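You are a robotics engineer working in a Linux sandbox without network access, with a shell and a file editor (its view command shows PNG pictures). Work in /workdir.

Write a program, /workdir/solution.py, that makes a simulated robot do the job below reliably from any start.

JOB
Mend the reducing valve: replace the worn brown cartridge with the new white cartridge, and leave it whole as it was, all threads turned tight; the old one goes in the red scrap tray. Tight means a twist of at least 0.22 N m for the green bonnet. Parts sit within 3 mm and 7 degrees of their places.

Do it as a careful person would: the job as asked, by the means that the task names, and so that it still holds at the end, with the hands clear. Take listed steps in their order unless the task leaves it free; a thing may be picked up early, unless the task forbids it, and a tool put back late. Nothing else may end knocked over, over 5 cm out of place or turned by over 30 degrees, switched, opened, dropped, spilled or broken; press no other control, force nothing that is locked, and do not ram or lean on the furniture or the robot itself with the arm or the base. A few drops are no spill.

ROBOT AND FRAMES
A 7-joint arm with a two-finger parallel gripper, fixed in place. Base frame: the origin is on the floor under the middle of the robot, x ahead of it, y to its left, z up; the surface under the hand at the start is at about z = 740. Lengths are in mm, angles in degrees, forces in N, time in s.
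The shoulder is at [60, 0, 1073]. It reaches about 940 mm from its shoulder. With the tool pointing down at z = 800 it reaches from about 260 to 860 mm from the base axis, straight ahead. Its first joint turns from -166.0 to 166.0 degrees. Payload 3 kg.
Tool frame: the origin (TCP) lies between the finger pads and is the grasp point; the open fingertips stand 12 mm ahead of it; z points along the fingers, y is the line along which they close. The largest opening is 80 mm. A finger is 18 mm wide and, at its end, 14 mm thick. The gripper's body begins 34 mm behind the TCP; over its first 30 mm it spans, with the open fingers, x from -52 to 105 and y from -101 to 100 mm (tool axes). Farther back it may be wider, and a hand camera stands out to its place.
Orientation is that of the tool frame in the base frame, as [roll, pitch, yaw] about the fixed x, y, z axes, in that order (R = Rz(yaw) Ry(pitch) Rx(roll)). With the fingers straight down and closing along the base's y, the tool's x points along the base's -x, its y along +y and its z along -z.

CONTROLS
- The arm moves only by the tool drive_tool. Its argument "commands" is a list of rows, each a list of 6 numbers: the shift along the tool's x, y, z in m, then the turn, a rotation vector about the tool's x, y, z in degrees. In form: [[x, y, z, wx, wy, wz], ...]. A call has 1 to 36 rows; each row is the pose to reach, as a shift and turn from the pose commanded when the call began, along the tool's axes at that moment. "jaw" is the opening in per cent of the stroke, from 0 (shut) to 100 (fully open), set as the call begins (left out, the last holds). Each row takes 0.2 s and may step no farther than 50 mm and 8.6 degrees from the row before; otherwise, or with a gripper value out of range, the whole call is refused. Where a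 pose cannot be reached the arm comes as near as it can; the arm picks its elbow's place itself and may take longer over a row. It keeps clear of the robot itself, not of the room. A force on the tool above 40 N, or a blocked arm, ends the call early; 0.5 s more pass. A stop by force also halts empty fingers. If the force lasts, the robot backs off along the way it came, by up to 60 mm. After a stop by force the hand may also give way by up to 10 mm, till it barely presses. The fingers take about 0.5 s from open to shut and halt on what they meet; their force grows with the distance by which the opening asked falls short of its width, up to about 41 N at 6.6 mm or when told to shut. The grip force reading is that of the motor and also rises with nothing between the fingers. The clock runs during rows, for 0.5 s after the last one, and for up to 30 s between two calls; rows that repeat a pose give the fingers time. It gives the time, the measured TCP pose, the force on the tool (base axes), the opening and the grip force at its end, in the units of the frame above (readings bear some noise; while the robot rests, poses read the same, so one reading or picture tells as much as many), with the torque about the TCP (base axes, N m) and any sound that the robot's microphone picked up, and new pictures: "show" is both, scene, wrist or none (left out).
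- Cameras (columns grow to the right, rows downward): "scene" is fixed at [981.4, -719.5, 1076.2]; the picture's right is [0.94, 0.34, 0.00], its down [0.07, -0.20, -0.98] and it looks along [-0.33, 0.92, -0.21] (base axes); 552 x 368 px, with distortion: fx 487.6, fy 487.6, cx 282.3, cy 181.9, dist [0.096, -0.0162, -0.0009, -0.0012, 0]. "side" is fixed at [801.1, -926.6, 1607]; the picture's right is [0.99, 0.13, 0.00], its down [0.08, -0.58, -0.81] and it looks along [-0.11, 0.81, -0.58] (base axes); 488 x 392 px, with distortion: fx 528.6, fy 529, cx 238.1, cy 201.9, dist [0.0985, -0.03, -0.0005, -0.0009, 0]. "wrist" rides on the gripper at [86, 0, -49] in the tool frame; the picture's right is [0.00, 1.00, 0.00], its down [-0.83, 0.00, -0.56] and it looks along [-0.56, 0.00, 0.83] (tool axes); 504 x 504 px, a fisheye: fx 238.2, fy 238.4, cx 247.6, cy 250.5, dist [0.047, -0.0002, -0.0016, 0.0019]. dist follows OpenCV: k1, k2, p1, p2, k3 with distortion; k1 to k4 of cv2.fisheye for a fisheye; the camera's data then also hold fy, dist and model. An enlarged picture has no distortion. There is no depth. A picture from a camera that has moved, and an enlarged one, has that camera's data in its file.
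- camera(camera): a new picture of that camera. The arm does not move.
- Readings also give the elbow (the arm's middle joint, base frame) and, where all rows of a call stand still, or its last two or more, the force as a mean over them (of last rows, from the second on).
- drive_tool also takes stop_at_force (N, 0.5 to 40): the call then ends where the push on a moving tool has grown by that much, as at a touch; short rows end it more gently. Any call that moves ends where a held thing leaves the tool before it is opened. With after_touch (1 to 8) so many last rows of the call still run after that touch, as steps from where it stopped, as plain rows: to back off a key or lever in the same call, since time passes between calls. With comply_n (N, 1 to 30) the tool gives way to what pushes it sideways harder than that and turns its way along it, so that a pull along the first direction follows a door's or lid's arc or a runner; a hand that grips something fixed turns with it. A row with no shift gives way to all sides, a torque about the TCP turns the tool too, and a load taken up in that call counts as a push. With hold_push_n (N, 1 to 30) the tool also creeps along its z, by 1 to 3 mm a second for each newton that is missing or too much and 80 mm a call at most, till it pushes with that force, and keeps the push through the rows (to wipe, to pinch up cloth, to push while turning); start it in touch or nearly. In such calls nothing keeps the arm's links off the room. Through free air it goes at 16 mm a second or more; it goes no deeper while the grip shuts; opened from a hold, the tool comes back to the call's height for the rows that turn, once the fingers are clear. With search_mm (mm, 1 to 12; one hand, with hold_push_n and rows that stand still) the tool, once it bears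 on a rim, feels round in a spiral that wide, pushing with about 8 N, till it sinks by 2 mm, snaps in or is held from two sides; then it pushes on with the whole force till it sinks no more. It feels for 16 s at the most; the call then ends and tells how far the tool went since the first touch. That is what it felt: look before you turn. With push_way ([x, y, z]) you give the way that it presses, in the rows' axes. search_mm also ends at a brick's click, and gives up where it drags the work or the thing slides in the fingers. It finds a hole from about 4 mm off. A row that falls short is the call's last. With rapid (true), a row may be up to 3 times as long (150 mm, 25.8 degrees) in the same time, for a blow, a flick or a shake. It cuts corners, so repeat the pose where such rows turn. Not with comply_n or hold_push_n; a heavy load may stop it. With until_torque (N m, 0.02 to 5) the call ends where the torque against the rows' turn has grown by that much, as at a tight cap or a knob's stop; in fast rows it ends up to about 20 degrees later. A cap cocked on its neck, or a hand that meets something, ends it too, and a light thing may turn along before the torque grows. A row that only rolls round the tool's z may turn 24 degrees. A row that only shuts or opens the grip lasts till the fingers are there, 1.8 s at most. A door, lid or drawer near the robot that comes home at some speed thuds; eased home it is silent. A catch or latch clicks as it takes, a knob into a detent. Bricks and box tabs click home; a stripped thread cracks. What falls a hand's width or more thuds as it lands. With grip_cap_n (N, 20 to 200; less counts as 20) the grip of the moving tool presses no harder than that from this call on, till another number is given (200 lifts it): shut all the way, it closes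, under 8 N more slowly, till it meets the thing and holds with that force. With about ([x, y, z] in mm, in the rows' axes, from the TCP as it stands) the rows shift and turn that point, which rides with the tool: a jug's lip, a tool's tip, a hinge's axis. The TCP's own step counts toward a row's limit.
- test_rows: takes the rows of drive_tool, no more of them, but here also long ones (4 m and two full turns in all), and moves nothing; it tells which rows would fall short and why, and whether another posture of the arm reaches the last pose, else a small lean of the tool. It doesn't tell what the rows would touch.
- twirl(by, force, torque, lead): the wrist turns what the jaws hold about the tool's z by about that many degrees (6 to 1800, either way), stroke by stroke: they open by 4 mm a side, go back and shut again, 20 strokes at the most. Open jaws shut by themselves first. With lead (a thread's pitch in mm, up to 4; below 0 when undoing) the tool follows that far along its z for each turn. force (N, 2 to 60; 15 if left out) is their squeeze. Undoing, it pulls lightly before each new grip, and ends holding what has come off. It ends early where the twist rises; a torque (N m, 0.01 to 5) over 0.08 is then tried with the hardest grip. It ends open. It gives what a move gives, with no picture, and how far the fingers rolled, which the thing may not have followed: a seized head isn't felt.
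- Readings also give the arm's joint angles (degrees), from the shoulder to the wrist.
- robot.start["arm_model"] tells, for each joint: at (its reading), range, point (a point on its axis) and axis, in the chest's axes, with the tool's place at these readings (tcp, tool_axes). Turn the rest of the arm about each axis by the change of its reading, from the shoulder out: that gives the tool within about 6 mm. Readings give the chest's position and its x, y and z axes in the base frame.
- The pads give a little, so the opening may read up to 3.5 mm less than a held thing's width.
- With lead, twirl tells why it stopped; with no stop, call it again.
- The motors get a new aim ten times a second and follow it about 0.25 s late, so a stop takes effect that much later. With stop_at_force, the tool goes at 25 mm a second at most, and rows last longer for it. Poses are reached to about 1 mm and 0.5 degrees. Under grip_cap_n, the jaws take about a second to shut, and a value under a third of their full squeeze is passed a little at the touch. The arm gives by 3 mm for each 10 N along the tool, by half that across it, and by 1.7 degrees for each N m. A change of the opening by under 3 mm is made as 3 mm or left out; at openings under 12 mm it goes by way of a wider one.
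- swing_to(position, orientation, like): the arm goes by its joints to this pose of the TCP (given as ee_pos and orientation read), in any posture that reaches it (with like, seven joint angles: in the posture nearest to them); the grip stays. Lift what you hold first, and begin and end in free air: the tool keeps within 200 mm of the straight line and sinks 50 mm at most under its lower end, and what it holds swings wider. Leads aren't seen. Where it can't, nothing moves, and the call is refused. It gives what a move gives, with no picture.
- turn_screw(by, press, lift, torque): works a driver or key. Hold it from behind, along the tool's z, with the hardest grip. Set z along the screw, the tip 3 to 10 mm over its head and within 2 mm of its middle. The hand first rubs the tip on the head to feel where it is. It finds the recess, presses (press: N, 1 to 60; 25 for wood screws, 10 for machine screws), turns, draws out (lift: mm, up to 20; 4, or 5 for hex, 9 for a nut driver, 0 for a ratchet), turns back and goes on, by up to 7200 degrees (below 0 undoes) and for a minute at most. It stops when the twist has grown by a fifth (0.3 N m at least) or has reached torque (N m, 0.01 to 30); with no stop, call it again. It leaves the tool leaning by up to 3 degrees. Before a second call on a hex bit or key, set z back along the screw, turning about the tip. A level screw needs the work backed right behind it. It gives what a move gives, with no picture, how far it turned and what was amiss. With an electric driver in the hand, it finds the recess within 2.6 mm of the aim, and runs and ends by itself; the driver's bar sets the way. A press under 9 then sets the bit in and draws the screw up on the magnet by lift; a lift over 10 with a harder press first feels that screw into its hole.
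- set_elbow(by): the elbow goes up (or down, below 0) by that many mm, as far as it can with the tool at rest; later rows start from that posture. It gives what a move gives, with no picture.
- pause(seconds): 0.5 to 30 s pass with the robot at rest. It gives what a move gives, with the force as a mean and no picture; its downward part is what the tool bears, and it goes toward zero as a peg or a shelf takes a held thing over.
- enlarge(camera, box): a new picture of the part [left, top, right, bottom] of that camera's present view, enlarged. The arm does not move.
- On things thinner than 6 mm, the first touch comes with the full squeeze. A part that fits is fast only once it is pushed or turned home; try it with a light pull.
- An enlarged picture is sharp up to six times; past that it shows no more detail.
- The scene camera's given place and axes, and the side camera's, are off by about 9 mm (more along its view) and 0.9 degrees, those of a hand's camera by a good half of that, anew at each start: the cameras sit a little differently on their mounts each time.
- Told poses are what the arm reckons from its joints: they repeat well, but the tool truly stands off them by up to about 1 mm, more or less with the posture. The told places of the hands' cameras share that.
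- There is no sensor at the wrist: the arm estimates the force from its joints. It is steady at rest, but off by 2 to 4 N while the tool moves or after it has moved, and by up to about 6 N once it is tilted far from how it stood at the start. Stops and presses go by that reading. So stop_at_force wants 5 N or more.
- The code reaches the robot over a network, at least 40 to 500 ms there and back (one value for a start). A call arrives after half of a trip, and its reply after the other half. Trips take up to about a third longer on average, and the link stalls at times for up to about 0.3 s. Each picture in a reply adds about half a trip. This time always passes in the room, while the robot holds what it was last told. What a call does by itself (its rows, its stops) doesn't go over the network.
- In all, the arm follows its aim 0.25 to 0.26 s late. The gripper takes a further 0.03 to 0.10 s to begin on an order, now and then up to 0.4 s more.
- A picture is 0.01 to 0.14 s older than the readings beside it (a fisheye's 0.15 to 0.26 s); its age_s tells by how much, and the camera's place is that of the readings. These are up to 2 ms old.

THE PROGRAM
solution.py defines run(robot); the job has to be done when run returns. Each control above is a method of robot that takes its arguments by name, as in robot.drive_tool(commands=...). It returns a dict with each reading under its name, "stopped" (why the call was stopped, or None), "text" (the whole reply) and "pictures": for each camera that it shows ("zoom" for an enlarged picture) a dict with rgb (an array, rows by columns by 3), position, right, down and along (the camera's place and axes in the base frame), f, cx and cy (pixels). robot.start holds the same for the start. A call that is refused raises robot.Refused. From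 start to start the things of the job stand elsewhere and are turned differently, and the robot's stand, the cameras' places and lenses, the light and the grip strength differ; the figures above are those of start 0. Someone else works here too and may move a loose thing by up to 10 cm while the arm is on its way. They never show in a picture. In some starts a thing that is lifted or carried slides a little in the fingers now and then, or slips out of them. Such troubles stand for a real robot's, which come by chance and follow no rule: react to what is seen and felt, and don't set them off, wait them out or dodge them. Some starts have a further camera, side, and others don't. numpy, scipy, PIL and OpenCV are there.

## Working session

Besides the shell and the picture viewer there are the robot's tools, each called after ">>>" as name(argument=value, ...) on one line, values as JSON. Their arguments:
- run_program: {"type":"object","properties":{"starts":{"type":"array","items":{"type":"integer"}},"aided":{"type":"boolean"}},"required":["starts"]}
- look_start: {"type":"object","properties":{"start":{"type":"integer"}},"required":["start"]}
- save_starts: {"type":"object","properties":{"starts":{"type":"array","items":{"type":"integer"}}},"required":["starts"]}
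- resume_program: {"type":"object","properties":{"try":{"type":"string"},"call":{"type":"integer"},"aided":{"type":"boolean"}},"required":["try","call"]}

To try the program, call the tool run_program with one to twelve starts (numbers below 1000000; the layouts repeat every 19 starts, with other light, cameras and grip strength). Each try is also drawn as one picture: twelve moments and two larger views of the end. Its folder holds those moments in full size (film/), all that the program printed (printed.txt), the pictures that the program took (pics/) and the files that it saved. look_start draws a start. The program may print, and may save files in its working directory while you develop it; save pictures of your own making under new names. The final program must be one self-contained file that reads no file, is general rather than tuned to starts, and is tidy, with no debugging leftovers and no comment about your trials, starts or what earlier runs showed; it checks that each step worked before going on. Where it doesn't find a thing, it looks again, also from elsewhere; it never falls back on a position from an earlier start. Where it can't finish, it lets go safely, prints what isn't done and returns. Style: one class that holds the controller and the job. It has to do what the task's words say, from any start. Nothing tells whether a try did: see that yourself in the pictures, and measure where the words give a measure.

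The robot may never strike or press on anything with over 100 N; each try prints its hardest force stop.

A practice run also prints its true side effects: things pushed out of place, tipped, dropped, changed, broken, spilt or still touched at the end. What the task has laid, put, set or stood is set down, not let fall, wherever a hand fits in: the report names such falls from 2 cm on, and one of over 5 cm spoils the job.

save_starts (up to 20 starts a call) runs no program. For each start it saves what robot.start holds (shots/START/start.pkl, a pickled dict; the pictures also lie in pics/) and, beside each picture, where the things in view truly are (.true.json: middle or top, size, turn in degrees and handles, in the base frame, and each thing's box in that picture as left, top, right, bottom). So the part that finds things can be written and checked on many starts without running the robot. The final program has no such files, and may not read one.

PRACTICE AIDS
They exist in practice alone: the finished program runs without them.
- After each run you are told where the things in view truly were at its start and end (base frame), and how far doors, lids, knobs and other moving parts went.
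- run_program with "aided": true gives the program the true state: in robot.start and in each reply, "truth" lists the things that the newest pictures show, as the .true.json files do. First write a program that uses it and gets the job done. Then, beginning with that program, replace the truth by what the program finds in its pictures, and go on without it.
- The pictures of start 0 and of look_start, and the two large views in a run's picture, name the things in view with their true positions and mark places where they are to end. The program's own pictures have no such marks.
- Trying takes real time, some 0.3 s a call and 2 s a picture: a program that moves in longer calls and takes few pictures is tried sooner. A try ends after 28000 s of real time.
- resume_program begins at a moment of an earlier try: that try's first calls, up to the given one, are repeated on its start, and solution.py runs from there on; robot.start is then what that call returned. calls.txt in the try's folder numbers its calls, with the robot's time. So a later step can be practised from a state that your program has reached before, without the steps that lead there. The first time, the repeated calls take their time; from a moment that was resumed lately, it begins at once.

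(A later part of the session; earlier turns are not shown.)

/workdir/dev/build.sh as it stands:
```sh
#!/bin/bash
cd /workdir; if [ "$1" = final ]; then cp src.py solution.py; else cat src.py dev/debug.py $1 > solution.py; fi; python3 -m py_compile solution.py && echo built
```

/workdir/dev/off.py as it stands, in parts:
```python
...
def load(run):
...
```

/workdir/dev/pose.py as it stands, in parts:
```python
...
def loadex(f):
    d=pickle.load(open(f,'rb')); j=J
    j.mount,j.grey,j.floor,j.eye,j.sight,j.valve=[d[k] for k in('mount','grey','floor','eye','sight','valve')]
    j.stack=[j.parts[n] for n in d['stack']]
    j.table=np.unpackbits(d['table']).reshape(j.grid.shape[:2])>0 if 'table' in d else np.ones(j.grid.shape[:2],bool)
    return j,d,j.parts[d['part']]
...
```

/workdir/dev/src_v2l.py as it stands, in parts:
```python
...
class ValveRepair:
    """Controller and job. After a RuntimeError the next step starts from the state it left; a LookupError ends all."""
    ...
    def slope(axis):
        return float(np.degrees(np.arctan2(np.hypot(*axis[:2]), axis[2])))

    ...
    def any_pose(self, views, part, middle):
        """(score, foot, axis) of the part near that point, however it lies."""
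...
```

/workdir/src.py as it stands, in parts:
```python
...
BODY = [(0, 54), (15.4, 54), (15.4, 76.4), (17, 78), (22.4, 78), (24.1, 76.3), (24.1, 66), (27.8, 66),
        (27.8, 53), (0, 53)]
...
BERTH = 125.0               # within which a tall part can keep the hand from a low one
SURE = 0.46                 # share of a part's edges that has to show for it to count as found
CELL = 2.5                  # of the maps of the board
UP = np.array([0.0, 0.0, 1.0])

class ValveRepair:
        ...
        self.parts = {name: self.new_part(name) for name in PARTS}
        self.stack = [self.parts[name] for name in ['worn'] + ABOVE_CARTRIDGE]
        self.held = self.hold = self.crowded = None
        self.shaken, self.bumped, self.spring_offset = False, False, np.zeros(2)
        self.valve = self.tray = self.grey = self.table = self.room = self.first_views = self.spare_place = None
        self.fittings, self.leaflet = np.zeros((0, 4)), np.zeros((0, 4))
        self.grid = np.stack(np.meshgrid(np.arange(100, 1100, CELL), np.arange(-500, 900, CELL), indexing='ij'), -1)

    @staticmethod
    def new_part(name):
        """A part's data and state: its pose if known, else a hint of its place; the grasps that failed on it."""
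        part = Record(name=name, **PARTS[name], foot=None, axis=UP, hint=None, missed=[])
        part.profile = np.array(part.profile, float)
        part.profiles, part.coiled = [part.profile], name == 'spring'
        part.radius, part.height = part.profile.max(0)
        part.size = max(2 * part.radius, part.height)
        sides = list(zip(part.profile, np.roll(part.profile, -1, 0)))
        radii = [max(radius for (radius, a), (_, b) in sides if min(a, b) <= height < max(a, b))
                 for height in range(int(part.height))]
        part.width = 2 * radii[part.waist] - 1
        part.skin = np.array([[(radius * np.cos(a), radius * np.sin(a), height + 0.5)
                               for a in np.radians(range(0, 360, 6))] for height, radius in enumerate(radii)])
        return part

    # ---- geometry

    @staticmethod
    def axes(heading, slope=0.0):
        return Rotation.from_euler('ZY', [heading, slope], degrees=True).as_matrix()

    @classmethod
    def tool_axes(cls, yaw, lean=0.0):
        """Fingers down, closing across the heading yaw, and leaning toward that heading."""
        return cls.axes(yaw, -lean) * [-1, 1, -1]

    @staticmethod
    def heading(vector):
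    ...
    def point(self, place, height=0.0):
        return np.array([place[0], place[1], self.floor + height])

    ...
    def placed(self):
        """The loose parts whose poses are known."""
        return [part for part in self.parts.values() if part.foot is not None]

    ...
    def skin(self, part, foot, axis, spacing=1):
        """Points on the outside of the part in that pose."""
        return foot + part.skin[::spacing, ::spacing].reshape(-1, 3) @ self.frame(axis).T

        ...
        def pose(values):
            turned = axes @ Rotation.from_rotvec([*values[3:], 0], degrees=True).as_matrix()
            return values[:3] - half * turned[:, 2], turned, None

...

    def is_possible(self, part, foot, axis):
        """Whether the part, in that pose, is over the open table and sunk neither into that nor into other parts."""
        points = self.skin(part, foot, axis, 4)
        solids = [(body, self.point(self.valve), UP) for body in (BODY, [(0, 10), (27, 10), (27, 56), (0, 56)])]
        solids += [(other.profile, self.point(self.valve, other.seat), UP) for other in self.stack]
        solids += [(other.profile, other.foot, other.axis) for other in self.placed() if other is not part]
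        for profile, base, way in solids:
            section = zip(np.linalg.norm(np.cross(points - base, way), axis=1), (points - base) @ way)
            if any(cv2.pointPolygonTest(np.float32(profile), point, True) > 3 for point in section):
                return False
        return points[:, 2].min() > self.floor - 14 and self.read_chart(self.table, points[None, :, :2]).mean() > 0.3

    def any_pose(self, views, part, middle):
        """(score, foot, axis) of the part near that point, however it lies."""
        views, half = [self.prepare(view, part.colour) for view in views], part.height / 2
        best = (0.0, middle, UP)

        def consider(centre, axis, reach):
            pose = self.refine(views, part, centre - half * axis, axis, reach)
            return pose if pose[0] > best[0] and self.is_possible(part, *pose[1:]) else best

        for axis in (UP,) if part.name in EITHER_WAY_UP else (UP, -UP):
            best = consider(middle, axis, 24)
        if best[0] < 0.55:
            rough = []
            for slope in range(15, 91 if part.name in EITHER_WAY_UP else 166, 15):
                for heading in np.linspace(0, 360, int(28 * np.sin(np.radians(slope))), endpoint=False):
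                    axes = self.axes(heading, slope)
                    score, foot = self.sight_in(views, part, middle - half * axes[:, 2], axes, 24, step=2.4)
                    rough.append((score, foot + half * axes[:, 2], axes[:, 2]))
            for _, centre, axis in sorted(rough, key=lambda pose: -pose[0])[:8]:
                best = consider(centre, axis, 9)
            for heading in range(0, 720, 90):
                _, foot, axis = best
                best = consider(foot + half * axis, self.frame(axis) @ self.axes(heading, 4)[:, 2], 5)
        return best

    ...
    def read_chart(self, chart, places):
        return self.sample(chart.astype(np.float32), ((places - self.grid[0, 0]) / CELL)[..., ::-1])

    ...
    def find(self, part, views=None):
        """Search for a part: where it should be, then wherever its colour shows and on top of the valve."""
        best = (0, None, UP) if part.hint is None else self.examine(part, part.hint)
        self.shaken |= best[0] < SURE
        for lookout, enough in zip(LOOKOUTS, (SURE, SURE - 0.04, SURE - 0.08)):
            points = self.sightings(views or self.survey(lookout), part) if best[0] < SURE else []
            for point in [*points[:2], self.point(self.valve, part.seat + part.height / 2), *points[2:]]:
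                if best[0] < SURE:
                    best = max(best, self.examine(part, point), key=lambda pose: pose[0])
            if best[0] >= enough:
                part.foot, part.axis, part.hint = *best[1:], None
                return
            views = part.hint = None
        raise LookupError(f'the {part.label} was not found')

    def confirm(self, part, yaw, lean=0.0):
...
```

```bash
cd /workdir; cat >> dev/off.py <<'E'
def mk(n):
    class R: start=pickle.load(open('/workdir/shots/%s/start.pkl'%n,'rb'))
    j=ValveRepair(R()); j.reading=dict(j.reading); return j
E
python3 dev/pose.py runs/057_start152/e222_new.pkl runs/057_start152/e229_new.pkl runs/057_start152/e265_new.pkl runs/057_start152/e285_new.pkl
cat > dev/false.py <<'E'
import sys,glob,pickle,time; sys.path.insert(0,'/workdir'); sys.path.insert(0,'/workdir/dev')
from pose import *
TN=dict(worn='worn brown cartridge',new='white cartridge',slip='blue slip ring',spring='steel spring',cup='brass spring cup',bonnet='green bonnet',scale='yellow scale ring',knob='red setting knob')
files=sorted(glob.glob('runs/*/e*.pkl'))[int(sys.argv[1])::2]
for f in files:
    try: d=pickle.load(open(f,'rb'))
    except Exception: continue
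    if 'T' not in d or not d['truth'] or 'valve' not in d or 'stack' not in d: continue
    far=np.linalg.norm(np.array(d['truth']['centre'])-d['middle'])>70
    near=[n for n,t in TN.items() if n!=d['part'] and t in d['T'] and n not in d['stack'] and np.linalg.norm(np.array(d['T'][t]['centre'])-d['middle'])<30]
    if far and near:
        j,d,p=loadex(f); sc,foot,axis=j.any_pose(d['views'],p,d['middle'])
        print(f,near,'old %.2f new %.2f slope %.0f'%(d['result'][0],sc,j.slope(axis)),flush=True)
E
(timeout 540 python3 dev/false.py 0 > /tmp/f0.txt 2>&1 &  timeout 540 python3 dev/false.py 1 > /tmp/f1.txt 2>&1; wait); cat /tmp/f0.txt /tmp/f1.txt | awk '{print $(NF-2), $0}' | sort -rn | head -30; cat /tmp/f0.txt /tmp/f1.txt | wc -l
```

```text
057_start152/e222_new.pkl old 0.19 new 0.63 slope 71/71 err [-1.2  0.4 -0.1] off [28.  4. -9.] t 6.2
057_start152/e229_new.pkl old 0.16 new 0.69 slope 71/71 err [-1.2  0.  -0. ] off [-16.  -6.  -9.] t 6.3
057_start152/e265_new.pkl old 0.17 new 0.67 slope 71/71 err [-1.4  0.2 -0.3] off [26. -2. -9.] t 6.5
057_start152/e285_new.pkl old 0.17 new 0.67 slope 71/71 err [-1.2  0.1  0.1] off [-22.  -2.  -9.] t 6.3
0.42 runs/032_start68/e200_spring.pkl ['new'] old 0.42 new 0.42 slope 29
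0.41 runs/032_start68/e270_spring.pkl ['new'] old 0.41 new 0.41 slope 30
0.28 runs/057_start152/e242_new.pkl ['spring'] old 0.28 new 0.28 slope 31
0.26 runs/057_start152/e335_new.pkl ['spring'] old 0.26 new 0.26 slope 30
0.26 runs/030_start58/e268_new.pkl ['spring'] old 0.26 new 0.26 slope 22
0.25 runs/030_start58/e350_new.pkl ['spring'] old 0.27 new 0.25 slope 23
0.25 runs/030_start54/e391_new.pkl ['spring'] old 0.25 new 0.25 slope 26
0.25 runs/030_start54/e354_new.pkl ['spring'] old 0.26 new 0.25 slope 24
0.25 runs/027_start24/e767_new.pkl ['spring'] old 0.25 new 0.25 slope 20
0.25 runs/027_start24/e541_new.pkl ['spring'] old 0.25 new 0.25 slope 26
0.25 runs/027_start24/e296_new.pkl ['spring'] old 0.25 new 0.25 slope 28
0.24 runs/027_start24/e993_new.pkl ['spring'] old 0.24 new 0.24 slope 47
0.24 runs/027_start24/e974_new.pkl ['spring'] old 0.24 new 0.24 slope 32
0.24 runs/027_start24/e880_new.pkl ['spring'] old 0.25 new 0.24 slope 52
0.24 runs/027_start24/e748_new.pkl ['spring'] old 0.25 new 0.24 slope 19
0.24 runs/027_start24/e635_new.pkl ['spring'] old 0.24 new 0.24 slope 34
0.24 runs/027_start24/e415_new.pkl ['spring'] old 0.23 new 0.24 slope 34
0.24 runs/027_start24/e315_new.pkl ['spring'] old 0.21 new 0.24 slope 23
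0.24 runs/027_start24/e1093_new.pkl ['spring'] old 0.24 new 0.24 slope 38
0.23 runs/027_start24/e849_new.pkl ['spring'] old 0.23 new 0.23 slope 46
0.23 runs/027_start24/e654_new.pkl ['spring'] old 0.23 new 0.23 slope 37
0.22 runs/027_start24/e510_new.pkl ['spring'] old 0.22 new 0.22 slope 32
0.22 runs/027_start24/e428_new.pkl ['spring'] old 0.25 new 0.22 slope 29
0.21 runs/030_start54/e448_new.pkl ['spring'] old 0.20 new 0.21 slope 5
0.21 runs/027_start24/e202_new.pkl ['spring'] old 0.23 new 0.21 slope 12
0.13 runs/032_start60/e165_spring.pkl ['knob'] old 0.13 new 0.13 slope 53
26
```

```bash
cd /workdir; cat dev/zone.py; grep -n -A14 "DROP new" runs/057_start148/log.txt | cut -c1-220; grep -E " take |!!|PICK" runs/057_start148/log.txt | tail -24 | cut -c1-200; tail -13 runs/057_start148/log.txt; echo; grep -E " take |!!|PICK" runs/057_start159/log.txt | tail -24 | cut -c1-200; tail -13 runs/057_start159/log.txt
```

```text
import sys; sys.path.insert(0,'/workdir/dev')
from off import *
from multiprocessing import Pool
run=sys.argv[1]; j=load(run); order=['new']+ABOVE_CARTRIDGE
F=j.fittings; u=(F[-4,:2]-F[-9,:2]); u=F[72+8,:2]/np.linalg.norm(F[72+8,:2]); v=-F[-2,:2]/np.linalg.norm(F[-2,:2])
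US=range(-130,131,20); VS=(110,90,70,50,30,-30,-50)
def one(a):
    name,n,uu,vv=a; p=j.parts[name]; j.stack=[j.parts[k] for k in order[:n]]
    xy=j.valve+uu*u+vv*v; plate=abs(uu)<120 and abs(vv)<60
    p.foot,p.axis=j.point(xy,10*plate),UP; posts=j.obstacles(skip=p)
    tall=posts[posts[:,3]>j.floor+15]
    if (j.apart(tall,xy)-tall[:,2]).min()<p.radius-3 or not j.read_chart(j.table,xy[None,None])[0,0]>.5: p.foot=None; return '   .'
    g=j.best_grasp(p,posts)
    if g.room<2: g=max((j.best_grasp(p,posts,a,s) for a in (0,-6,6) for s in (0,-17,17)),key=lambda g:g.rating)
    p.foot=None
    return '%4.0f'%g.room if g.rating>-1e9 else '   X'
if __name__=='__main__':
  for name,n in [x.split(':') for x in sys.argv[2:]]:
    r=Pool(os.cpu_count()).map(one,[(name,int(n),a,b) for b in VS for a in US])
    print(name,order[:int(n)])
    for i,b in enumerate(VS): print('%4d|'%b+''.join(r[i*len(US):(i+1)*len(US)]))
99:179  379 DROP new [654.9 321.6 891.5] d 56
100-180  380 LET_GO
101-182  382 FIND new
102-182  382 EXAMINE new [654.9 321.6 775.1]
103-190  394  pose new at [654.9 321.6 775.1] -> [611.8 315.7 793.8] slope 139 head 8 score 0.17 true [868. 314. 733.] tilt 123 ERR [-239.3    4.2   17.9] cpu 6.7
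104-190  394 SURVEY
105-197  415  sightings new [847.5 312.5 780.3] [695.  372.5 780.3] [527.5 145.  780.3] [695.  320.  835.3] true [868. 314. 733.] tilt 123
106-197  415 EXAMINE new [847.5 312.5 780.3]
107-204  432  pose new at [847.5 312.5 780.3] -> [846.1 315.6 781.3] slope 123 head 0 score 0.50 true [868. 314. 733.] tilt 123 ERR [-0.2  1.7 14.8] cpu 6.4
108-204  432 PICK new
109-206  447  locate new 1 [845.7 315.9 781.3] shift [-0.3  0.3 -0. ] score 0.76 true [868. 314. 733.] tilt 123 ERR [-0.5  2.  14.8]
110-206  447  take new [863.3 316.  769.9] rating -59.4 room -5.8 yaw 180 lean -35 w 44.0 open 52 sq 1 pr 0
111-210  463    drive {'stop_at_force': 7.0} 36 [863.4, 315.6, 901.0] [-179.3, -35.4, 0.1] F [-2.6, 1.9, 1.0] M [0.01, 0.05, -0.02] gap 52.1 0.0 in row 16: the force on the tool changed by as much as was asked; t []
112-212  468 !! in pick RuntimeError the fingers missed the new cartridge
113-212  468 TAKE_STOCK
149  321  take worn [632.4 270.1 851.1] rating 12.0 room 12.0 yaw 70 lean 0 w 13.0 open 33 sq 1 pr 1
167  355 PICK new
170  362  take new [716.9  28.2 797.1] rating 12.0 room 12.0 yaw 47 lean 0 w 13.0 open 33 sq 1 pr 1
204  432 PICK new
206  447  take new [863.3 316.  769.9] rating -59.4 room -5.8 yaw 180 lean -35 w 44.0 open 52 sq 1 pr 0
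212  468 !! in pick RuntimeError the fingers missed the new cartridge
233  517 PICK new
235  527  take new [846.7 316.2 780.6] rating -62.2 room -7.8 yaw -0 lean 28 w 29.0 open 37 sq 1 pr 0
242  551 !! in pick RuntimeError the fingers missed the new cartridge
276  633 PICK new
279  656  take new [863.2 315.7 770.4] rating -65.2 room -5.7 yaw 180 lean -35 w 44.0 open 52 sq 1 pr 0
285  677 !! in pick RuntimeError the fingers missed the new cartridge
306  726 PICK new
308  746  take new [846.9 316.  780.3] rating -68.5 room -8.0 yaw -0 lean 28 w 29.0 open 37 sq 1 pr 0
315  770 !! in pick RuntimeError the fingers missed the new cartridge
335  815 PICK new
337  834  take new [857.6 311.6 775.2] rating -70.1 room -4.6 yaw 37 lean 28 w 43.5 open 51 sq 0 pr 0
345  861 !! in pick RuntimeError the fingers missed the new cartridge
366  910 PICK new
369  933  take new [863.1 315.8 770.4] rating -71.5 room -6.0 yaw 180 lean -35 w 44.0 open 52 sq 1 pr 0
376  957 !! in pick RuntimeError the fingers missed the new cartridge
397 1006 PICK new
400 1029  take new [857.3 319.8 775.3] rating -73.0 room -9.1 yaw 157 lean -50 w 42.3 open 50 sq 0 pr 0
406 1045 !! in pick RuntimeError the fingers missed the new cartridge
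406 1045 !! in pick RuntimeError the fingers missed the new cartridge
410 1049 worn true [456. 420. 753.] tilt 0
410 1049 new true [868. 314. 733.] tilt 123
410 1049 slip true [649.  87. 749.] tilt 0
410 1049 spring true [537. 162. 749.] tilt 0
410 1049 cup true [450. 274. 749.] tilt 0
410 1049 bonnet true [787. 149. 749.] tilt 0
410 1049 scale true [775. 249. 749.] tilt 0
410 1049 knob true [512. 225. 749.] tilt 0
410 1049 body true [632. 269. 749.] tilt 0
410 1049 tray true [456. 418. 749.] tilt 0 (old)
410 1049 leaflet true [685. 556. 749.] tilt 0
410 1049 END real 866 cpu 169

565 1199  take bonnet [712.3 197.4 901.1] rating 11.0 room 12.0 yaw 62 lean 0 w 43.0 open 63 sq 1 pr 1
614 1295 PICK scale
617 1304  take scale [675.4  75.  763.2] rating 12.0 room 12.0 yaw 52 lean 0 w 46.0 open 66 sq 1 pr 1
647 1363 PICK scale
649 1370  take scale [857.6 242.6 766. ] rating -45.9 room -7.6 yaw 2 lean 28 w 46.0 open 54 sq 1 pr 1
656 1393 !! in pick RuntimeError the fingers missed the scale ring
669 1419 PICK scale
671 1424  take scale [858.2 241.9 766.2] rating -47.4 room -8.4 yaw 152 lean -35 w 46.0 open 54 sq 1 pr 1
679 1453 !! in pick RuntimeError the fingers missed the scale ring
692 1479 PICK scale
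694 1482  take scale [859.  241.9 765.6] rating -47.8 room -9.3 yaw 182 lean -20 w 46.0 open 54 sq 1 pr 1
701 1507 !! in pick RuntimeError the fingers missed the scale ring
714 1534 PICK scale
716 1543  take scale [857.8 242.2 766. ] rating -51.9 room -7.6 yaw 2 lean 28 w 46.0 open 54 sq 1 pr 1
723 1566 !! in pick RuntimeError the fingers missed the scale ring
736 1591 PICK scale
738 1601  take scale [858.4 241.7 766. ] rating -53.3 room -15.3 yaw 32 lean 28 w 46.0 open 54 sq 1 pr 1
745 1624 !! in pick RuntimeError the fingers missed the scale ring
758 1649 PICK scale
760 1655  take scale [858.7 241.6 766.2] rating -53.5 room -8.5 yaw 152 lean -35 w 46.0 open 54 sq 1 pr 1
768 1684 !! in pick RuntimeError the fingers missed the scale ring
781 1710 PICK scale
783 1713  take scale [859.1 242.  765.6] rating -53.9 room -9.4 yaw 182 lean -20 w 46.0 open 54 sq 1 pr 1
791 1740 !! in pick RuntimeError the fingers missed the scale ring
791 1740 !! in pick RuntimeError the fingers missed the scale ring
795 1745 worn true [549. 344. 753.] tilt 0
795 1745 new true [713. 198. 803.] tilt 0
795 1745 slip true [713. 198. 830.] tilt 180 (old)
795 1745 spring true [712. 199. 835.] tilt 0 (old)
795 1745 cup true [713. 198. 865.] tilt 0 (old)
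795 1745 bonnet true [712. 198. 815.] tilt 0
795 1745 scale true [859. 243. 749.] tilt 180
795 1745 knob true [600. 138. 749.] tilt 0
795 1745 body true [712. 198. 749.] tilt 0
795 1745 tray true [549. 344. 749.] tilt 0
795 1745 leaflet true [771. 487. 749.] tilt 0
795 1745 END real 1308 cpu 136
```

```bash
cd /workdir; python3 - <<'E'
s=open('src.py').read()
old=s[s.index("    def is_possible(self, part, foot, axis):"):s.index("    def any_pose(")]
new='''    @staticmethod
    def sunk(points, profile, foot, axis):
        """Whether any of the points lies well inside a part with that profile and pose."""
        section = zip(np.linalg.norm(np.cross(points - foot, axis), axis=1), (points - foot) @ axis)
        return any(cv2.pointPolygonTest(np.float32(profile), point, True) > 3 for point in section)

    def displaced(self, part, foot, axis):
        """The other loose parts that cannot be where they were seen, if this one is in that pose."""
        return [other for other in self.placed()
                if other is not part and self.sunk(self.skin(part, foot, axis, 4), other.profile, other.foot, other.axis)]

    def is_possible(self, part, score, foot, axis):
        """Whether the part, in that pose, is over the open table and sunk neither into that nor into other parts."""
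        points = self.skin(part, foot, axis, 4)
        solids = [(BODY, 0), ([(0, 10), (27, 10), (27, 56), (0, 56)], 0)]
        solids += [(other.profile, other.seat) for other in self.stack]
        return (points[:, 2].min() > self.floor - 14 and self.read_chart(self.table, points[None, :, :2]).mean() > 0.3
                and not any(self.sunk(points, profile, self.point(self.valve, seat), UP) for profile, seat in solids)
                and (score > CERTAIN or not self.displaced(part, foot, axis)))

'''
s=s.replace(old,new)
s=s.replace("self.is_possible(part, *pose[1:])","self.is_possible(part, *pose)")
s=s.replace("""for it to count as found
""","""for it to count as found
CERTAIN = 0.52              # share at which it does so even in a place that another part was seen in
""")
s=s.replace("""                part.foot, part.axis, part.hint = *best[1:], None
                return
""","""                part.foot, part.axis, part.hint = *best[1:], None
                for other in self.displaced(part, *best[1:]):
                    other.foot, other.hint = None, other.foot + other.axis * other.height / 2
                return
""")
open('src.py','w').write(s)
E
awk 'length>120{print FILENAME": "FNR}' src.py; grep -n "def displaced" -A5 src.py
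```

```text
src.py: 676
673:    def displaced(self, part, foot, axis):
674-        """The other loose parts that cannot be where they were seen, if this one is in that pose."""
675-        return [other for other in self.placed()
676-                if other is not part and self.sunk(self.skin(part, foot, axis, 4), other.profile, other.foot, other.axis)]
677-
678-    def is_possible(self, part, score, foot, axis):
```

```bash
cd /workdir; python3 - <<'E'
s=open('src.py').read()
s=s.replace('''        return [other for other in self.placed()
                if other is not part and self.sunk(self.skin(part, foot, axis, 4), other.profile, other.foot, other.axis)]
''','''        points = self.skin(part, foot, axis, 4)
        return [other for other in self.placed()
                if other is not part and self.sunk(points, other.profile, other.foot, other.axis)]
''')
open('src.py','w').write(s)
E
awk 'length>120{print FILENAME": "FNR}' src.py; cat > /tmp/t.py <<'E'
import sys; sys.path.insert(0,'/workdir/dev')
from pose import *
j,d,p=loadex('/workdir/runs/057_start152/e222_new.pkl')
k=j.parts['knob']; k.foot=np.array([675.7,63.1,748.8])
r=j.any_pose(d['views'],p,d['middle']); print(r,[o.name for o in j.displaced(p,*r[1:])])
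E
python3 /tmp/t.py; cp src.py dev/src_v2m.py; dev/build.sh
```

```text
(0.6265365639888589, array([656.4,  68.6, 762.5]), array([0.9, 0.3, 0.3])) ['knob']
built
```

>>> run_program(starts=[160,161,162,163,164,165,166,167,168,169,170,171], aided=true)

```text
start 160: the program ran to its end; ended at 1087 s after 481 calls; force stops 0; side effects: none; picture: runs/058_start160/film.png
truly, at the start (base frame, mm): reducing valve body middle [644.0, 222.0, 788.0], turned -52.0 degrees; white cartridge middle [741.0, 330.0, 775.0], turned -82.0 degrees; yellow scale ring middle [644.0, 222.0, 898.0], turned -52.0 degrees; green bonnet middle [644.0, 222.0, 864.0], turned -52.0 degrees; red setting knob middle [644.0, 222.0, 913.0], turned -52.0 degrees; red scrap tray top [514.0, 448.0, 753.0], turned -47.0 degrees
truly, at the end (base frame, mm): reducing valve body middle [644.0, 222.0, 788.0], turned -52.0 degrees; white cartridge middle [645.0, 222.0, 829.0], turned -88.0 degrees; yellow scale ring middle [644.0, 221.0, 898.0], turned -106.0 degrees; green bonnet middle [644.0, 222.0, 864.0], turned -127.0 degrees; red setting knob middle [644.0, 222.0, 913.0], turned 42.0 degrees; worn brown cartridge middle [514.0, 460.0, 779.0], turned 75.0 degrees; red scrap tray top [514.0, 456.0, 753.0], turned -53.0 degrees; grey kitting board middle [767.0, 315.0, 744.0], turned -47.0 degrees; red scrap tray middle [514.0, 456.0, 764.0], turned -53.0 degrees; leaflet middle [747.0, 569.0, 882.0], turned -47.0 degrees
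Setback: the spring slipped.
Setback: the worn cartridge slipped.
Setback: the setting knob is not at its place.
Done: the new cartridge is in, the valve is whole and tight, and the worn one is in the tray.

start 161: the program ran to its end; ended at 806 s after 392 calls; force stops 0; side effects: none; picture: runs/058_start161/film.png
truly, at the start (base frame, mm): reducing valve body middle [565.0, 172.0, 788.0], turned -43.0 degrees; white cartridge middle [779.0, 56.0, 775.0], turned -141.0 degrees; yellow scale ring middle [565.0, 172.0, 898.0], turned -43.0 degrees; green bonnet middle [565.0, 172.0, 864.0], turned -43.0 degrees; red setting knob middle [565.0, 172.0, 913.0], turned -43.0 degrees; red scrap tray top [435.0, 411.0, 753.0], turned -48.0 degrees; red scrap tray middle [435.0, 411.0, 764.0], turned -48.0 degrees
truly, at the end (base frame, mm): reducing valve body middle [565.0, 172.0, 788.0], turned -43.0 degrees; white cartridge middle [566.0, 172.0, 829.0], turned -129.0 degrees; yellow scale ring middle [565.0, 173.0, 898.0], turned -42.0 degrees; green bonnet middle [565.0, 172.0, 864.0], turned -118.0 degrees; red setting knob middle [565.0, 172.0, 913.0], turned -43.0 degrees; worn brown cartridge middle [436.0, 412.0, 779.0], turned -14.0 degrees; red scrap tray top [435.0, 411.0, 753.0], turned -48.0 degrees; grey kitting board middle [687.0, 275.0, 744.0], turned -48.0 degrees; red scrap tray middle [435.0, 411.0, 764.0], turned -48.0 degrees; leaflet middle [670.0, 530.0, 882.0], turned -48.0 degrees
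Done: the new cartridge is in, the valve is whole and tight, and the worn one is in the tray.

start 162: the program ran to its end; ended at 826 s after 403 calls; force stops 0; side effects: none; picture: runs/058_start162/film.png
truly, at the start (base frame, mm): reducing valve body middle [669.0, 294.0, 788.0], turned -36.0 degrees; white cartridge middle [785.0, 55.0, 775.0], turned 0.0 degrees; yellow scale ring middle [669.0, 294.0, 898.0], turned -36.0 degrees; green bonnet middle [669.0, 294.0, 864.0], turned -36.0 degrees; red setting knob middle [669.0, 294.0, 913.0], turned -36.0 degrees; red scrap tray top [443.0, 499.0, 753.0], turned -45.0 degrees; red scrap tray middle [443.0, 499.0, 764.0], turned -45.0 degrees
truly, at the end (base frame, mm): reducing valve body middle [669.0, 294.0, 788.0], turned -36.0 degrees; white cartridge middle [670.0, 293.0, 829.0], turned 22.0 degrees; yellow scale ring middle [669.0, 293.0, 898.0], turned -6.0 degrees; green bonnet middle [669.0, 294.0, 864.0], turned -112.0 degrees; red setting knob middle [669.0, 294.0, 913.0], turned -64.0 degrees; worn brown cartridge middle [444.0, 502.0, 779.0], turned -9.0 degrees; red scrap tray top [443.0, 499.0, 753.0], turned -45.0 degrees; grey kitting board middle [702.0, 377.0, 744.0], turned -45.0 degrees; leaflet middle [672.0, 630.0, 882.0], turned -45.0 degrees; red scrap tray middle [443.0, 499.0, 764.0], turned -45.0 degrees
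Done: the new cartridge is in, the valve is whole and tight, and the worn one is in the tray.

start 163: the program ran to its end; ended at 989 s after 466 calls; force stops 0; side effects: none; picture: runs/058_start163/film.png
truly, at the start (base frame, mm): reducing valve body middle [712.0, 182.0, 788.0], turned -54.0 degrees; white cartridge middle [788.0, 286.0, 775.0], turned -149.0 degrees; yellow scale ring middle [712.0, 182.0, 898.0], turned -54.0 degrees; green bonnet middle [712.0, 182.0, 864.0], turned -54.0 degrees; red setting knob middle [712.0, 182.0, 913.0], turned -54.0 degrees; red scrap tray top [561.0, 439.0, 753.0], turned -47.0 degrees
truly, at the end (base frame, mm): reducing valve body middle [712.0, 182.0, 788.0], turned -54.0 degrees; white cartridge middle [713.0, 182.0, 829.0], turned -156.0 degrees; yellow scale ring middle [712.0, 183.0, 898.0], turned -54.0 degrees; green bonnet middle [712.0, 182.0, 864.0], turned -130.0 degrees; red setting knob middle [712.0, 182.0, 913.0], turned -51.0 degrees; worn brown cartridge middle [563.0, 441.0, 779.0], turned -28.0 degrees; red scrap tray top [561.0, 439.0, 753.0], turned -47.0 degrees; grey kitting board middle [815.0, 307.0, 744.0], turned -47.0 degrees; red scrap tray middle [561.0, 439.0, 764.0], turned -47.0 degrees; leaflet middle [794.0, 562.0, 882.0], turned -47.0 degrees
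Setback: the spring cup did not go onto the valve.
Done: the new cartridge is in, the valve is whole and tight, and the worn one is in the tray.

start 164: the program ran to its end; ended at 837 s after 402 calls; force stops 0; side effects: none; picture: runs/058_start164/film.png
truly, at the start (base frame, mm): reducing valve body middle [702.0, 194.0, 788.0], turned -75.0 degrees; white cartridge middle [803.0, -10.0, 775.0], turned 9.0 degrees; yellow scale ring middle [702.0, 194.0, 898.0], turned -75.0 degrees; green bonnet middle [702.0, 194.0, 864.0], turned -75.0 degrees; red setting knob middle [702.0, 194.0, 913.0], turned -75.0 degrees; red scrap tray top [474.0, 404.0, 753.0], turned -44.0 degrees; red scrap tray middle [474.0, 404.0, 764.0], turned -44.0 degrees; leaflet middle [701.0, 538.0, 882.0], turned -44.0 degrees
truly, at the end (base frame, mm): reducing valve body middle [702.0, 194.0, 788.0], turned -75.0 degrees; white cartridge middle [703.0, 195.0, 829.0], turned 20.0 degrees; yellow scale ring middle [703.0, 195.0, 898.0], turned 136.0 degrees; green bonnet middle [702.0, 194.0, 864.0], turned -150.0 degrees; red setting knob middle [702.0, 194.0, 913.0], turned -73.0 degrees; worn brown cartridge middle [474.0, 407.0, 779.0], turned -47.0 degrees; red scrap tray top [474.0, 404.0, 753.0], turned -44.0 degrees; grey kitting board middle [734.0, 285.0, 744.0], turned -44.0 degrees; leaflet middle [701.0, 538.0, 882.0], turned -44.0 degrees; red scrap tray middle [474.0, 404.0, 764.0], turned -44.0 degrees
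Done: the new cartridge is in, the valve is whole and tight, and the worn one is in the tray.

start 165: the program ran to its end; ended at 935 s after 450 calls; force stops 0; side effects: none; picture: runs/058_start165/film.png
truly, at the start (base frame, mm): reducing valve body middle [709.0, 205.0, 788.0], turned -53.0 degrees; white cartridge middle [854.0, 110.0, 775.0], turned 24.0 degrees; yellow scale ring middle [709.0, 205.0, 898.0], turned -53.0 degrees; green bonnet middle [709.0, 205.0, 864.0], turned -53.0 degrees; red setting knob middle [709.0, 205.0, 913.0], turned -53.0 degrees; red scrap tray top [491.0, 414.0, 753.0], turned -47.0 degrees; red scrap tray middle [491.0, 414.0, 764.0], turned -47.0 degrees
truly, at the end (base frame, mm): reducing valve body middle [709.0, 205.0, 788.0], turned -53.0 degrees; white cartridge middle [710.0, 204.0, 829.0], turned 64.0 degrees; yellow scale ring middle [710.0, 205.0, 898.0], turned -52.0 degrees; green bonnet middle [709.0, 205.0, 864.0], turned -129.0 degrees; red setting knob middle [709.0, 205.0, 913.0], turned -139.0 degrees; worn brown cartridge middle [493.0, 417.0, 779.0], turned -26.0 degrees; red scrap tray top [491.0, 414.0, 753.0], turned -47.0 degrees; grey kitting board middle [745.0, 281.0, 744.0], turned -47.0 degrees; leaflet middle [725.0, 535.0, 882.0], turned -47.0 degrees; red scrap tray middle [491.0, 414.0, 764.0], turned -47.0 degrees
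Setback: the spring is not at its place.
Done: the new cartridge is in, the valve is whole and tight, and the worn one is in the tray.

start 166: the program ran to its end; ended at 888 s after 396 calls; force stops 0; side effects: none; picture: runs/058_start166/film.png
truly, at the start (base frame, mm): reducing valve body middle [629.0, 142.0, 788.0], turned -41.0 degrees; white cartridge middle [836.0, 93.0, 775.0], turned -22.0 degrees; yellow scale ring middle [629.0, 142.0, 898.0], turned -41.0 degrees; green bonnet middle [629.0, 142.0, 864.0], turned -41.0 degrees; red setting knob middle [629.0, 142.0, 913.0], turned -41.0 degrees; red scrap tray top [470.0, 362.0, 753.0], turned -47.0 degrees
truly, at the end (base frame, mm): reducing valve body middle [629.0, 142.0, 788.0], turned -41.0 degrees; white cartridge middle [630.0, 142.0, 829.0], turned -16.0 degrees; yellow scale ring middle [629.0, 141.0, 898.0], turned -27.0 degrees; green bonnet middle [629.0, 142.0, 864.0], turned -114.0 degrees; red setting knob middle [629.0, 142.0, 913.0], turned -44.0 degrees; worn brown cartridge middle [470.0, 364.0, 779.0], turned -14.0 degrees; red scrap tray top [470.0, 363.0, 753.0], turned -47.0 degrees; grey kitting board middle [724.0, 232.0, 744.0], turned -47.0 degrees; red scrap tray middle [470.0, 363.0, 764.0], turned -47.0 degrees; leaflet middle [702.0, 486.0, 882.0], turned -47.0 degrees
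Done: the new cartridge is in, the valve is whole and tight, and the worn one is in the tray.

start 167: the program ran to its end; ended at 921 s after 386 calls; force stops 0; side effects: none; picture: runs/058_start167/film.png
truly, at the start (base frame, mm): reducing valve body middle [632.0, 269.0, 788.0], turned -77.0 degrees; white cartridge middle [717.0, 26.0, 775.0], turned 51.0 degrees; yellow scale ring middle [632.0, 269.0, 898.0], turned -77.0 degrees; green bonnet middle [632.0, 269.0, 864.0], turned -77.0 degrees; red setting knob middle [632.0, 269.0, 913.0], turned -77.0 degrees; red scrap tray top [456.0, 418.0, 753.0], turned -44.0 degrees; red scrap tray middle [456.0, 418.0, 764.0], turned -44.0 degrees
truly, at the end (base frame, mm): reducing valve body middle [633.0, 269.0, 788.0], turned -77.0 degrees; white cartridge middle [633.0, 269.0, 829.0], turned 74.0 degrees; yellow scale ring middle [633.0, 269.0, 898.0], turned -107.0 degrees; green bonnet middle [633.0, 269.0, 864.0], turned -154.0 degrees; red setting knob middle [633.0, 269.0, 913.0], turned -152.0 degrees; worn brown cartridge middle [455.0, 420.0, 779.0], turned -56.0 degrees; red scrap tray top [456.0, 418.0, 753.0], turned -44.0 degrees; grey kitting board middle [716.0, 299.0, 744.0], turned -44.0 degrees; leaflet middle [682.0, 552.0, 882.0], turned -44.0 degrees; red scrap tray middle [456.0, 418.0, 764.0], turned -44.0 degrees
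Done: the new cartridge is in, the valve is whole and tight, and the worn one is in the tray.

start 168: the program ran to its end; ended at 1132 s after 476 calls; force stops 0; side effects: none; picture: runs/058_start168/film.png
truly, at the start (base frame, mm): reducing valve body middle [667.0, 210.0, 788.0], turned -77.0 degrees; white cartridge middle [858.0, -72.0, 775.0], turned 75.0 degrees; yellow scale ring middle [667.0, 210.0, 898.0], turned -77.0 degrees; green bonnet middle [667.0, 210.0, 864.0], turned -77.0 degrees; red setting knob middle [667.0, 210.0, 913.0], turned -77.0 degrees; red scrap tray top [536.0, 390.0, 753.0], turned -48.0 degrees
truly, at the end (base frame, mm): reducing valve body middle [667.0, 210.0, 788.0], turned -77.0 degrees; white cartridge middle [668.0, 210.0, 829.0], turned -68.0 degrees; yellow scale ring middle [667.0, 210.0, 898.0], turned -73.0 degrees; green bonnet middle [667.0, 210.0, 864.0], turned -154.0 degrees; red setting knob middle [667.0, 210.0, 913.0], turned 55.0 degrees; worn brown cartridge middle [534.0, 391.0, 779.0], turned -55.0 degrees; red scrap tray top [536.0, 390.0, 753.0], turned -48.0 degrees; grey kitting board middle [787.0, 254.0, 744.0], turned -48.0 degrees; red scrap tray middle [536.0, 390.0, 764.0], turned -48.0 degrees; leaflet middle [771.0, 509.0, 882.0], turned -48.0 degrees
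Setback: the new cartridge slipped.
Setback: the new cartridge slipped.
Done: the new cartridge is in, the valve is whole and tight, and the worn one is in the tray.

start 169: the program ran to its end; ended at 826 s after 418 calls; force stops 0; side effects: none; picture: runs/058_start169/film.png
truly, at the start (base frame, mm): reducing valve body middle [682.0, 154.0, 788.0], turned -36.0 degrees; white cartridge middle [830.0, 205.0, 775.0], turned 154.0 degrees; yellow scale ring middle [682.0, 154.0, 898.0], turned -36.0 degrees; green bonnet middle [682.0, 154.0, 864.0], turned -36.0 degrees; red setting knob middle [682.0, 154.0, 913.0], turned -36.0 degrees; red scrap tray top [532.0, 389.0, 753.0], turned -41.0 degrees
truly, at the end (base frame, mm): reducing valve body middle [682.0, 154.0, 788.0], turned -36.0 degrees; white cartridge middle [683.0, 154.0, 829.0], turned 123.0 degrees; yellow scale ring middle [682.0, 153.0, 898.0], turned -21.0 degrees; green bonnet middle [682.0, 154.0, 864.0], turned -105.0 degrees; red setting knob middle [682.0, 154.0, 913.0], turned -36.0 degrees; worn brown cartridge middle [534.0, 391.0, 779.0], turned -10.0 degrees; red scrap tray top [532.0, 389.0, 753.0], turned -41.0 degrees; grey kitting board middle [797.0, 282.0, 744.0], turned -41.0 degrees; red scrap tray middle [532.0, 389.0, 764.0], turned -41.0 degrees; leaflet middle [752.0, 533.0, 882.0], turned -41.0 degrees
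Done: the new cartridge is in, the valve is whole and tight, and the worn one is in the tray.

start 170: the program ran to its end; ended at 952 s after 436 calls; force stops 0; side effects: none; picture: runs/058_start170/film.png
truly, at the start (base frame, mm): reducing valve body middle [658.0, 261.0, 788.0], turned -47.0 degrees; white cartridge middle [730.0, 55.0, 775.0], turned -173.0 degrees; yellow scale ring middle [658.0, 261.0, 898.0], turned -47.0 degrees; green bonnet middle [658.0, 261.0, 864.0], turned -47.0 degrees; red setting knob middle [658.0, 261.0, 913.0], turned -47.0 degrees; red scrap tray top [446.0, 481.0, 753.0], turned -49.0 degrees; red scrap tray middle [446.0, 481.0, 764.0], turned -49.0 degrees
truly, at the end (base frame, mm): reducing valve body middle [658.0, 261.0, 788.0], turned -47.0 degrees; white cartridge middle [659.0, 261.0, 829.0], turned -155.0 degrees; yellow scale ring middle [658.0, 261.0, 898.0], turned -17.0 degrees; green bonnet middle [658.0, 261.0, 864.0], turned -124.0 degrees; red setting knob middle [658.0, 261.0, 913.0], turned -33.0 degrees; worn brown cartridge middle [447.0, 484.0, 779.0], turned -20.0 degrees; red scrap tray top [446.0, 481.0, 753.0], turned -49.0 degrees; grey kitting board middle [694.0, 338.0, 744.0], turned -49.0 degrees; leaflet middle [684.0, 593.0, 882.0], turned -49.0 degrees; red scrap tray middle [446.0, 481.0, 764.0], turned -49.0 degrees
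Setback: the spring slipped.
Setback: the slip ring is not at its place.
Done: the new cartridge is in, the valve is whole and tight, and the worn one is in the tray.

start 171: the program ran to its end; ended at 928 s after 453 calls; force stops 0; side effects: none; picture: runs/058_start171/film.png
truly, at the start (base frame, mm): reducing valve body middle [762.0, 156.0, 788.0], turned -39.0 degrees; white cartridge middle [910.0, -138.0, 775.0], turned -7.0 degrees; yellow scale ring middle [762.0, 156.0, 898.0], turned -39.0 degrees; green bonnet middle [762.0, 156.0, 864.0], turned -39.0 degrees; red setting knob middle [762.0, 156.0, 913.0], turned -39.0 degrees; red scrap tray top [547.0, 301.0, 753.0], turned -45.0 degrees
truly, at the end (base frame, mm): reducing valve body middle [762.0, 156.0, 788.0], turned -39.0 degrees; white cartridge middle [763.0, 157.0, 829.0], turned -46.0 degrees; yellow scale ring middle [762.0, 156.0, 898.0], turned -40.0 degrees; green bonnet middle [762.0, 156.0, 864.0], turned -112.0 degrees; red setting knob middle [762.0, 156.0, 913.0], turned -83.0 degrees; worn brown cartridge middle [548.0, 303.0, 779.0], turned -20.0 degrees; red scrap tray top [548.0, 301.0, 753.0], turned -45.0 degrees; grey kitting board middle [806.0, 179.0, 744.0], turned -45.0 degrees; leaflet middle [776.0, 432.0, 882.0], turned -45.0 degrees; red scrap tray middle [548.0, 301.0, 764.0], turned -45.0 degrees
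Setback: the bonnet slipped.
Setback: the slip ring is not at its place.
Done: the new cartridge is in, the valve is whole and tight, and the worn one is in the tray.
```

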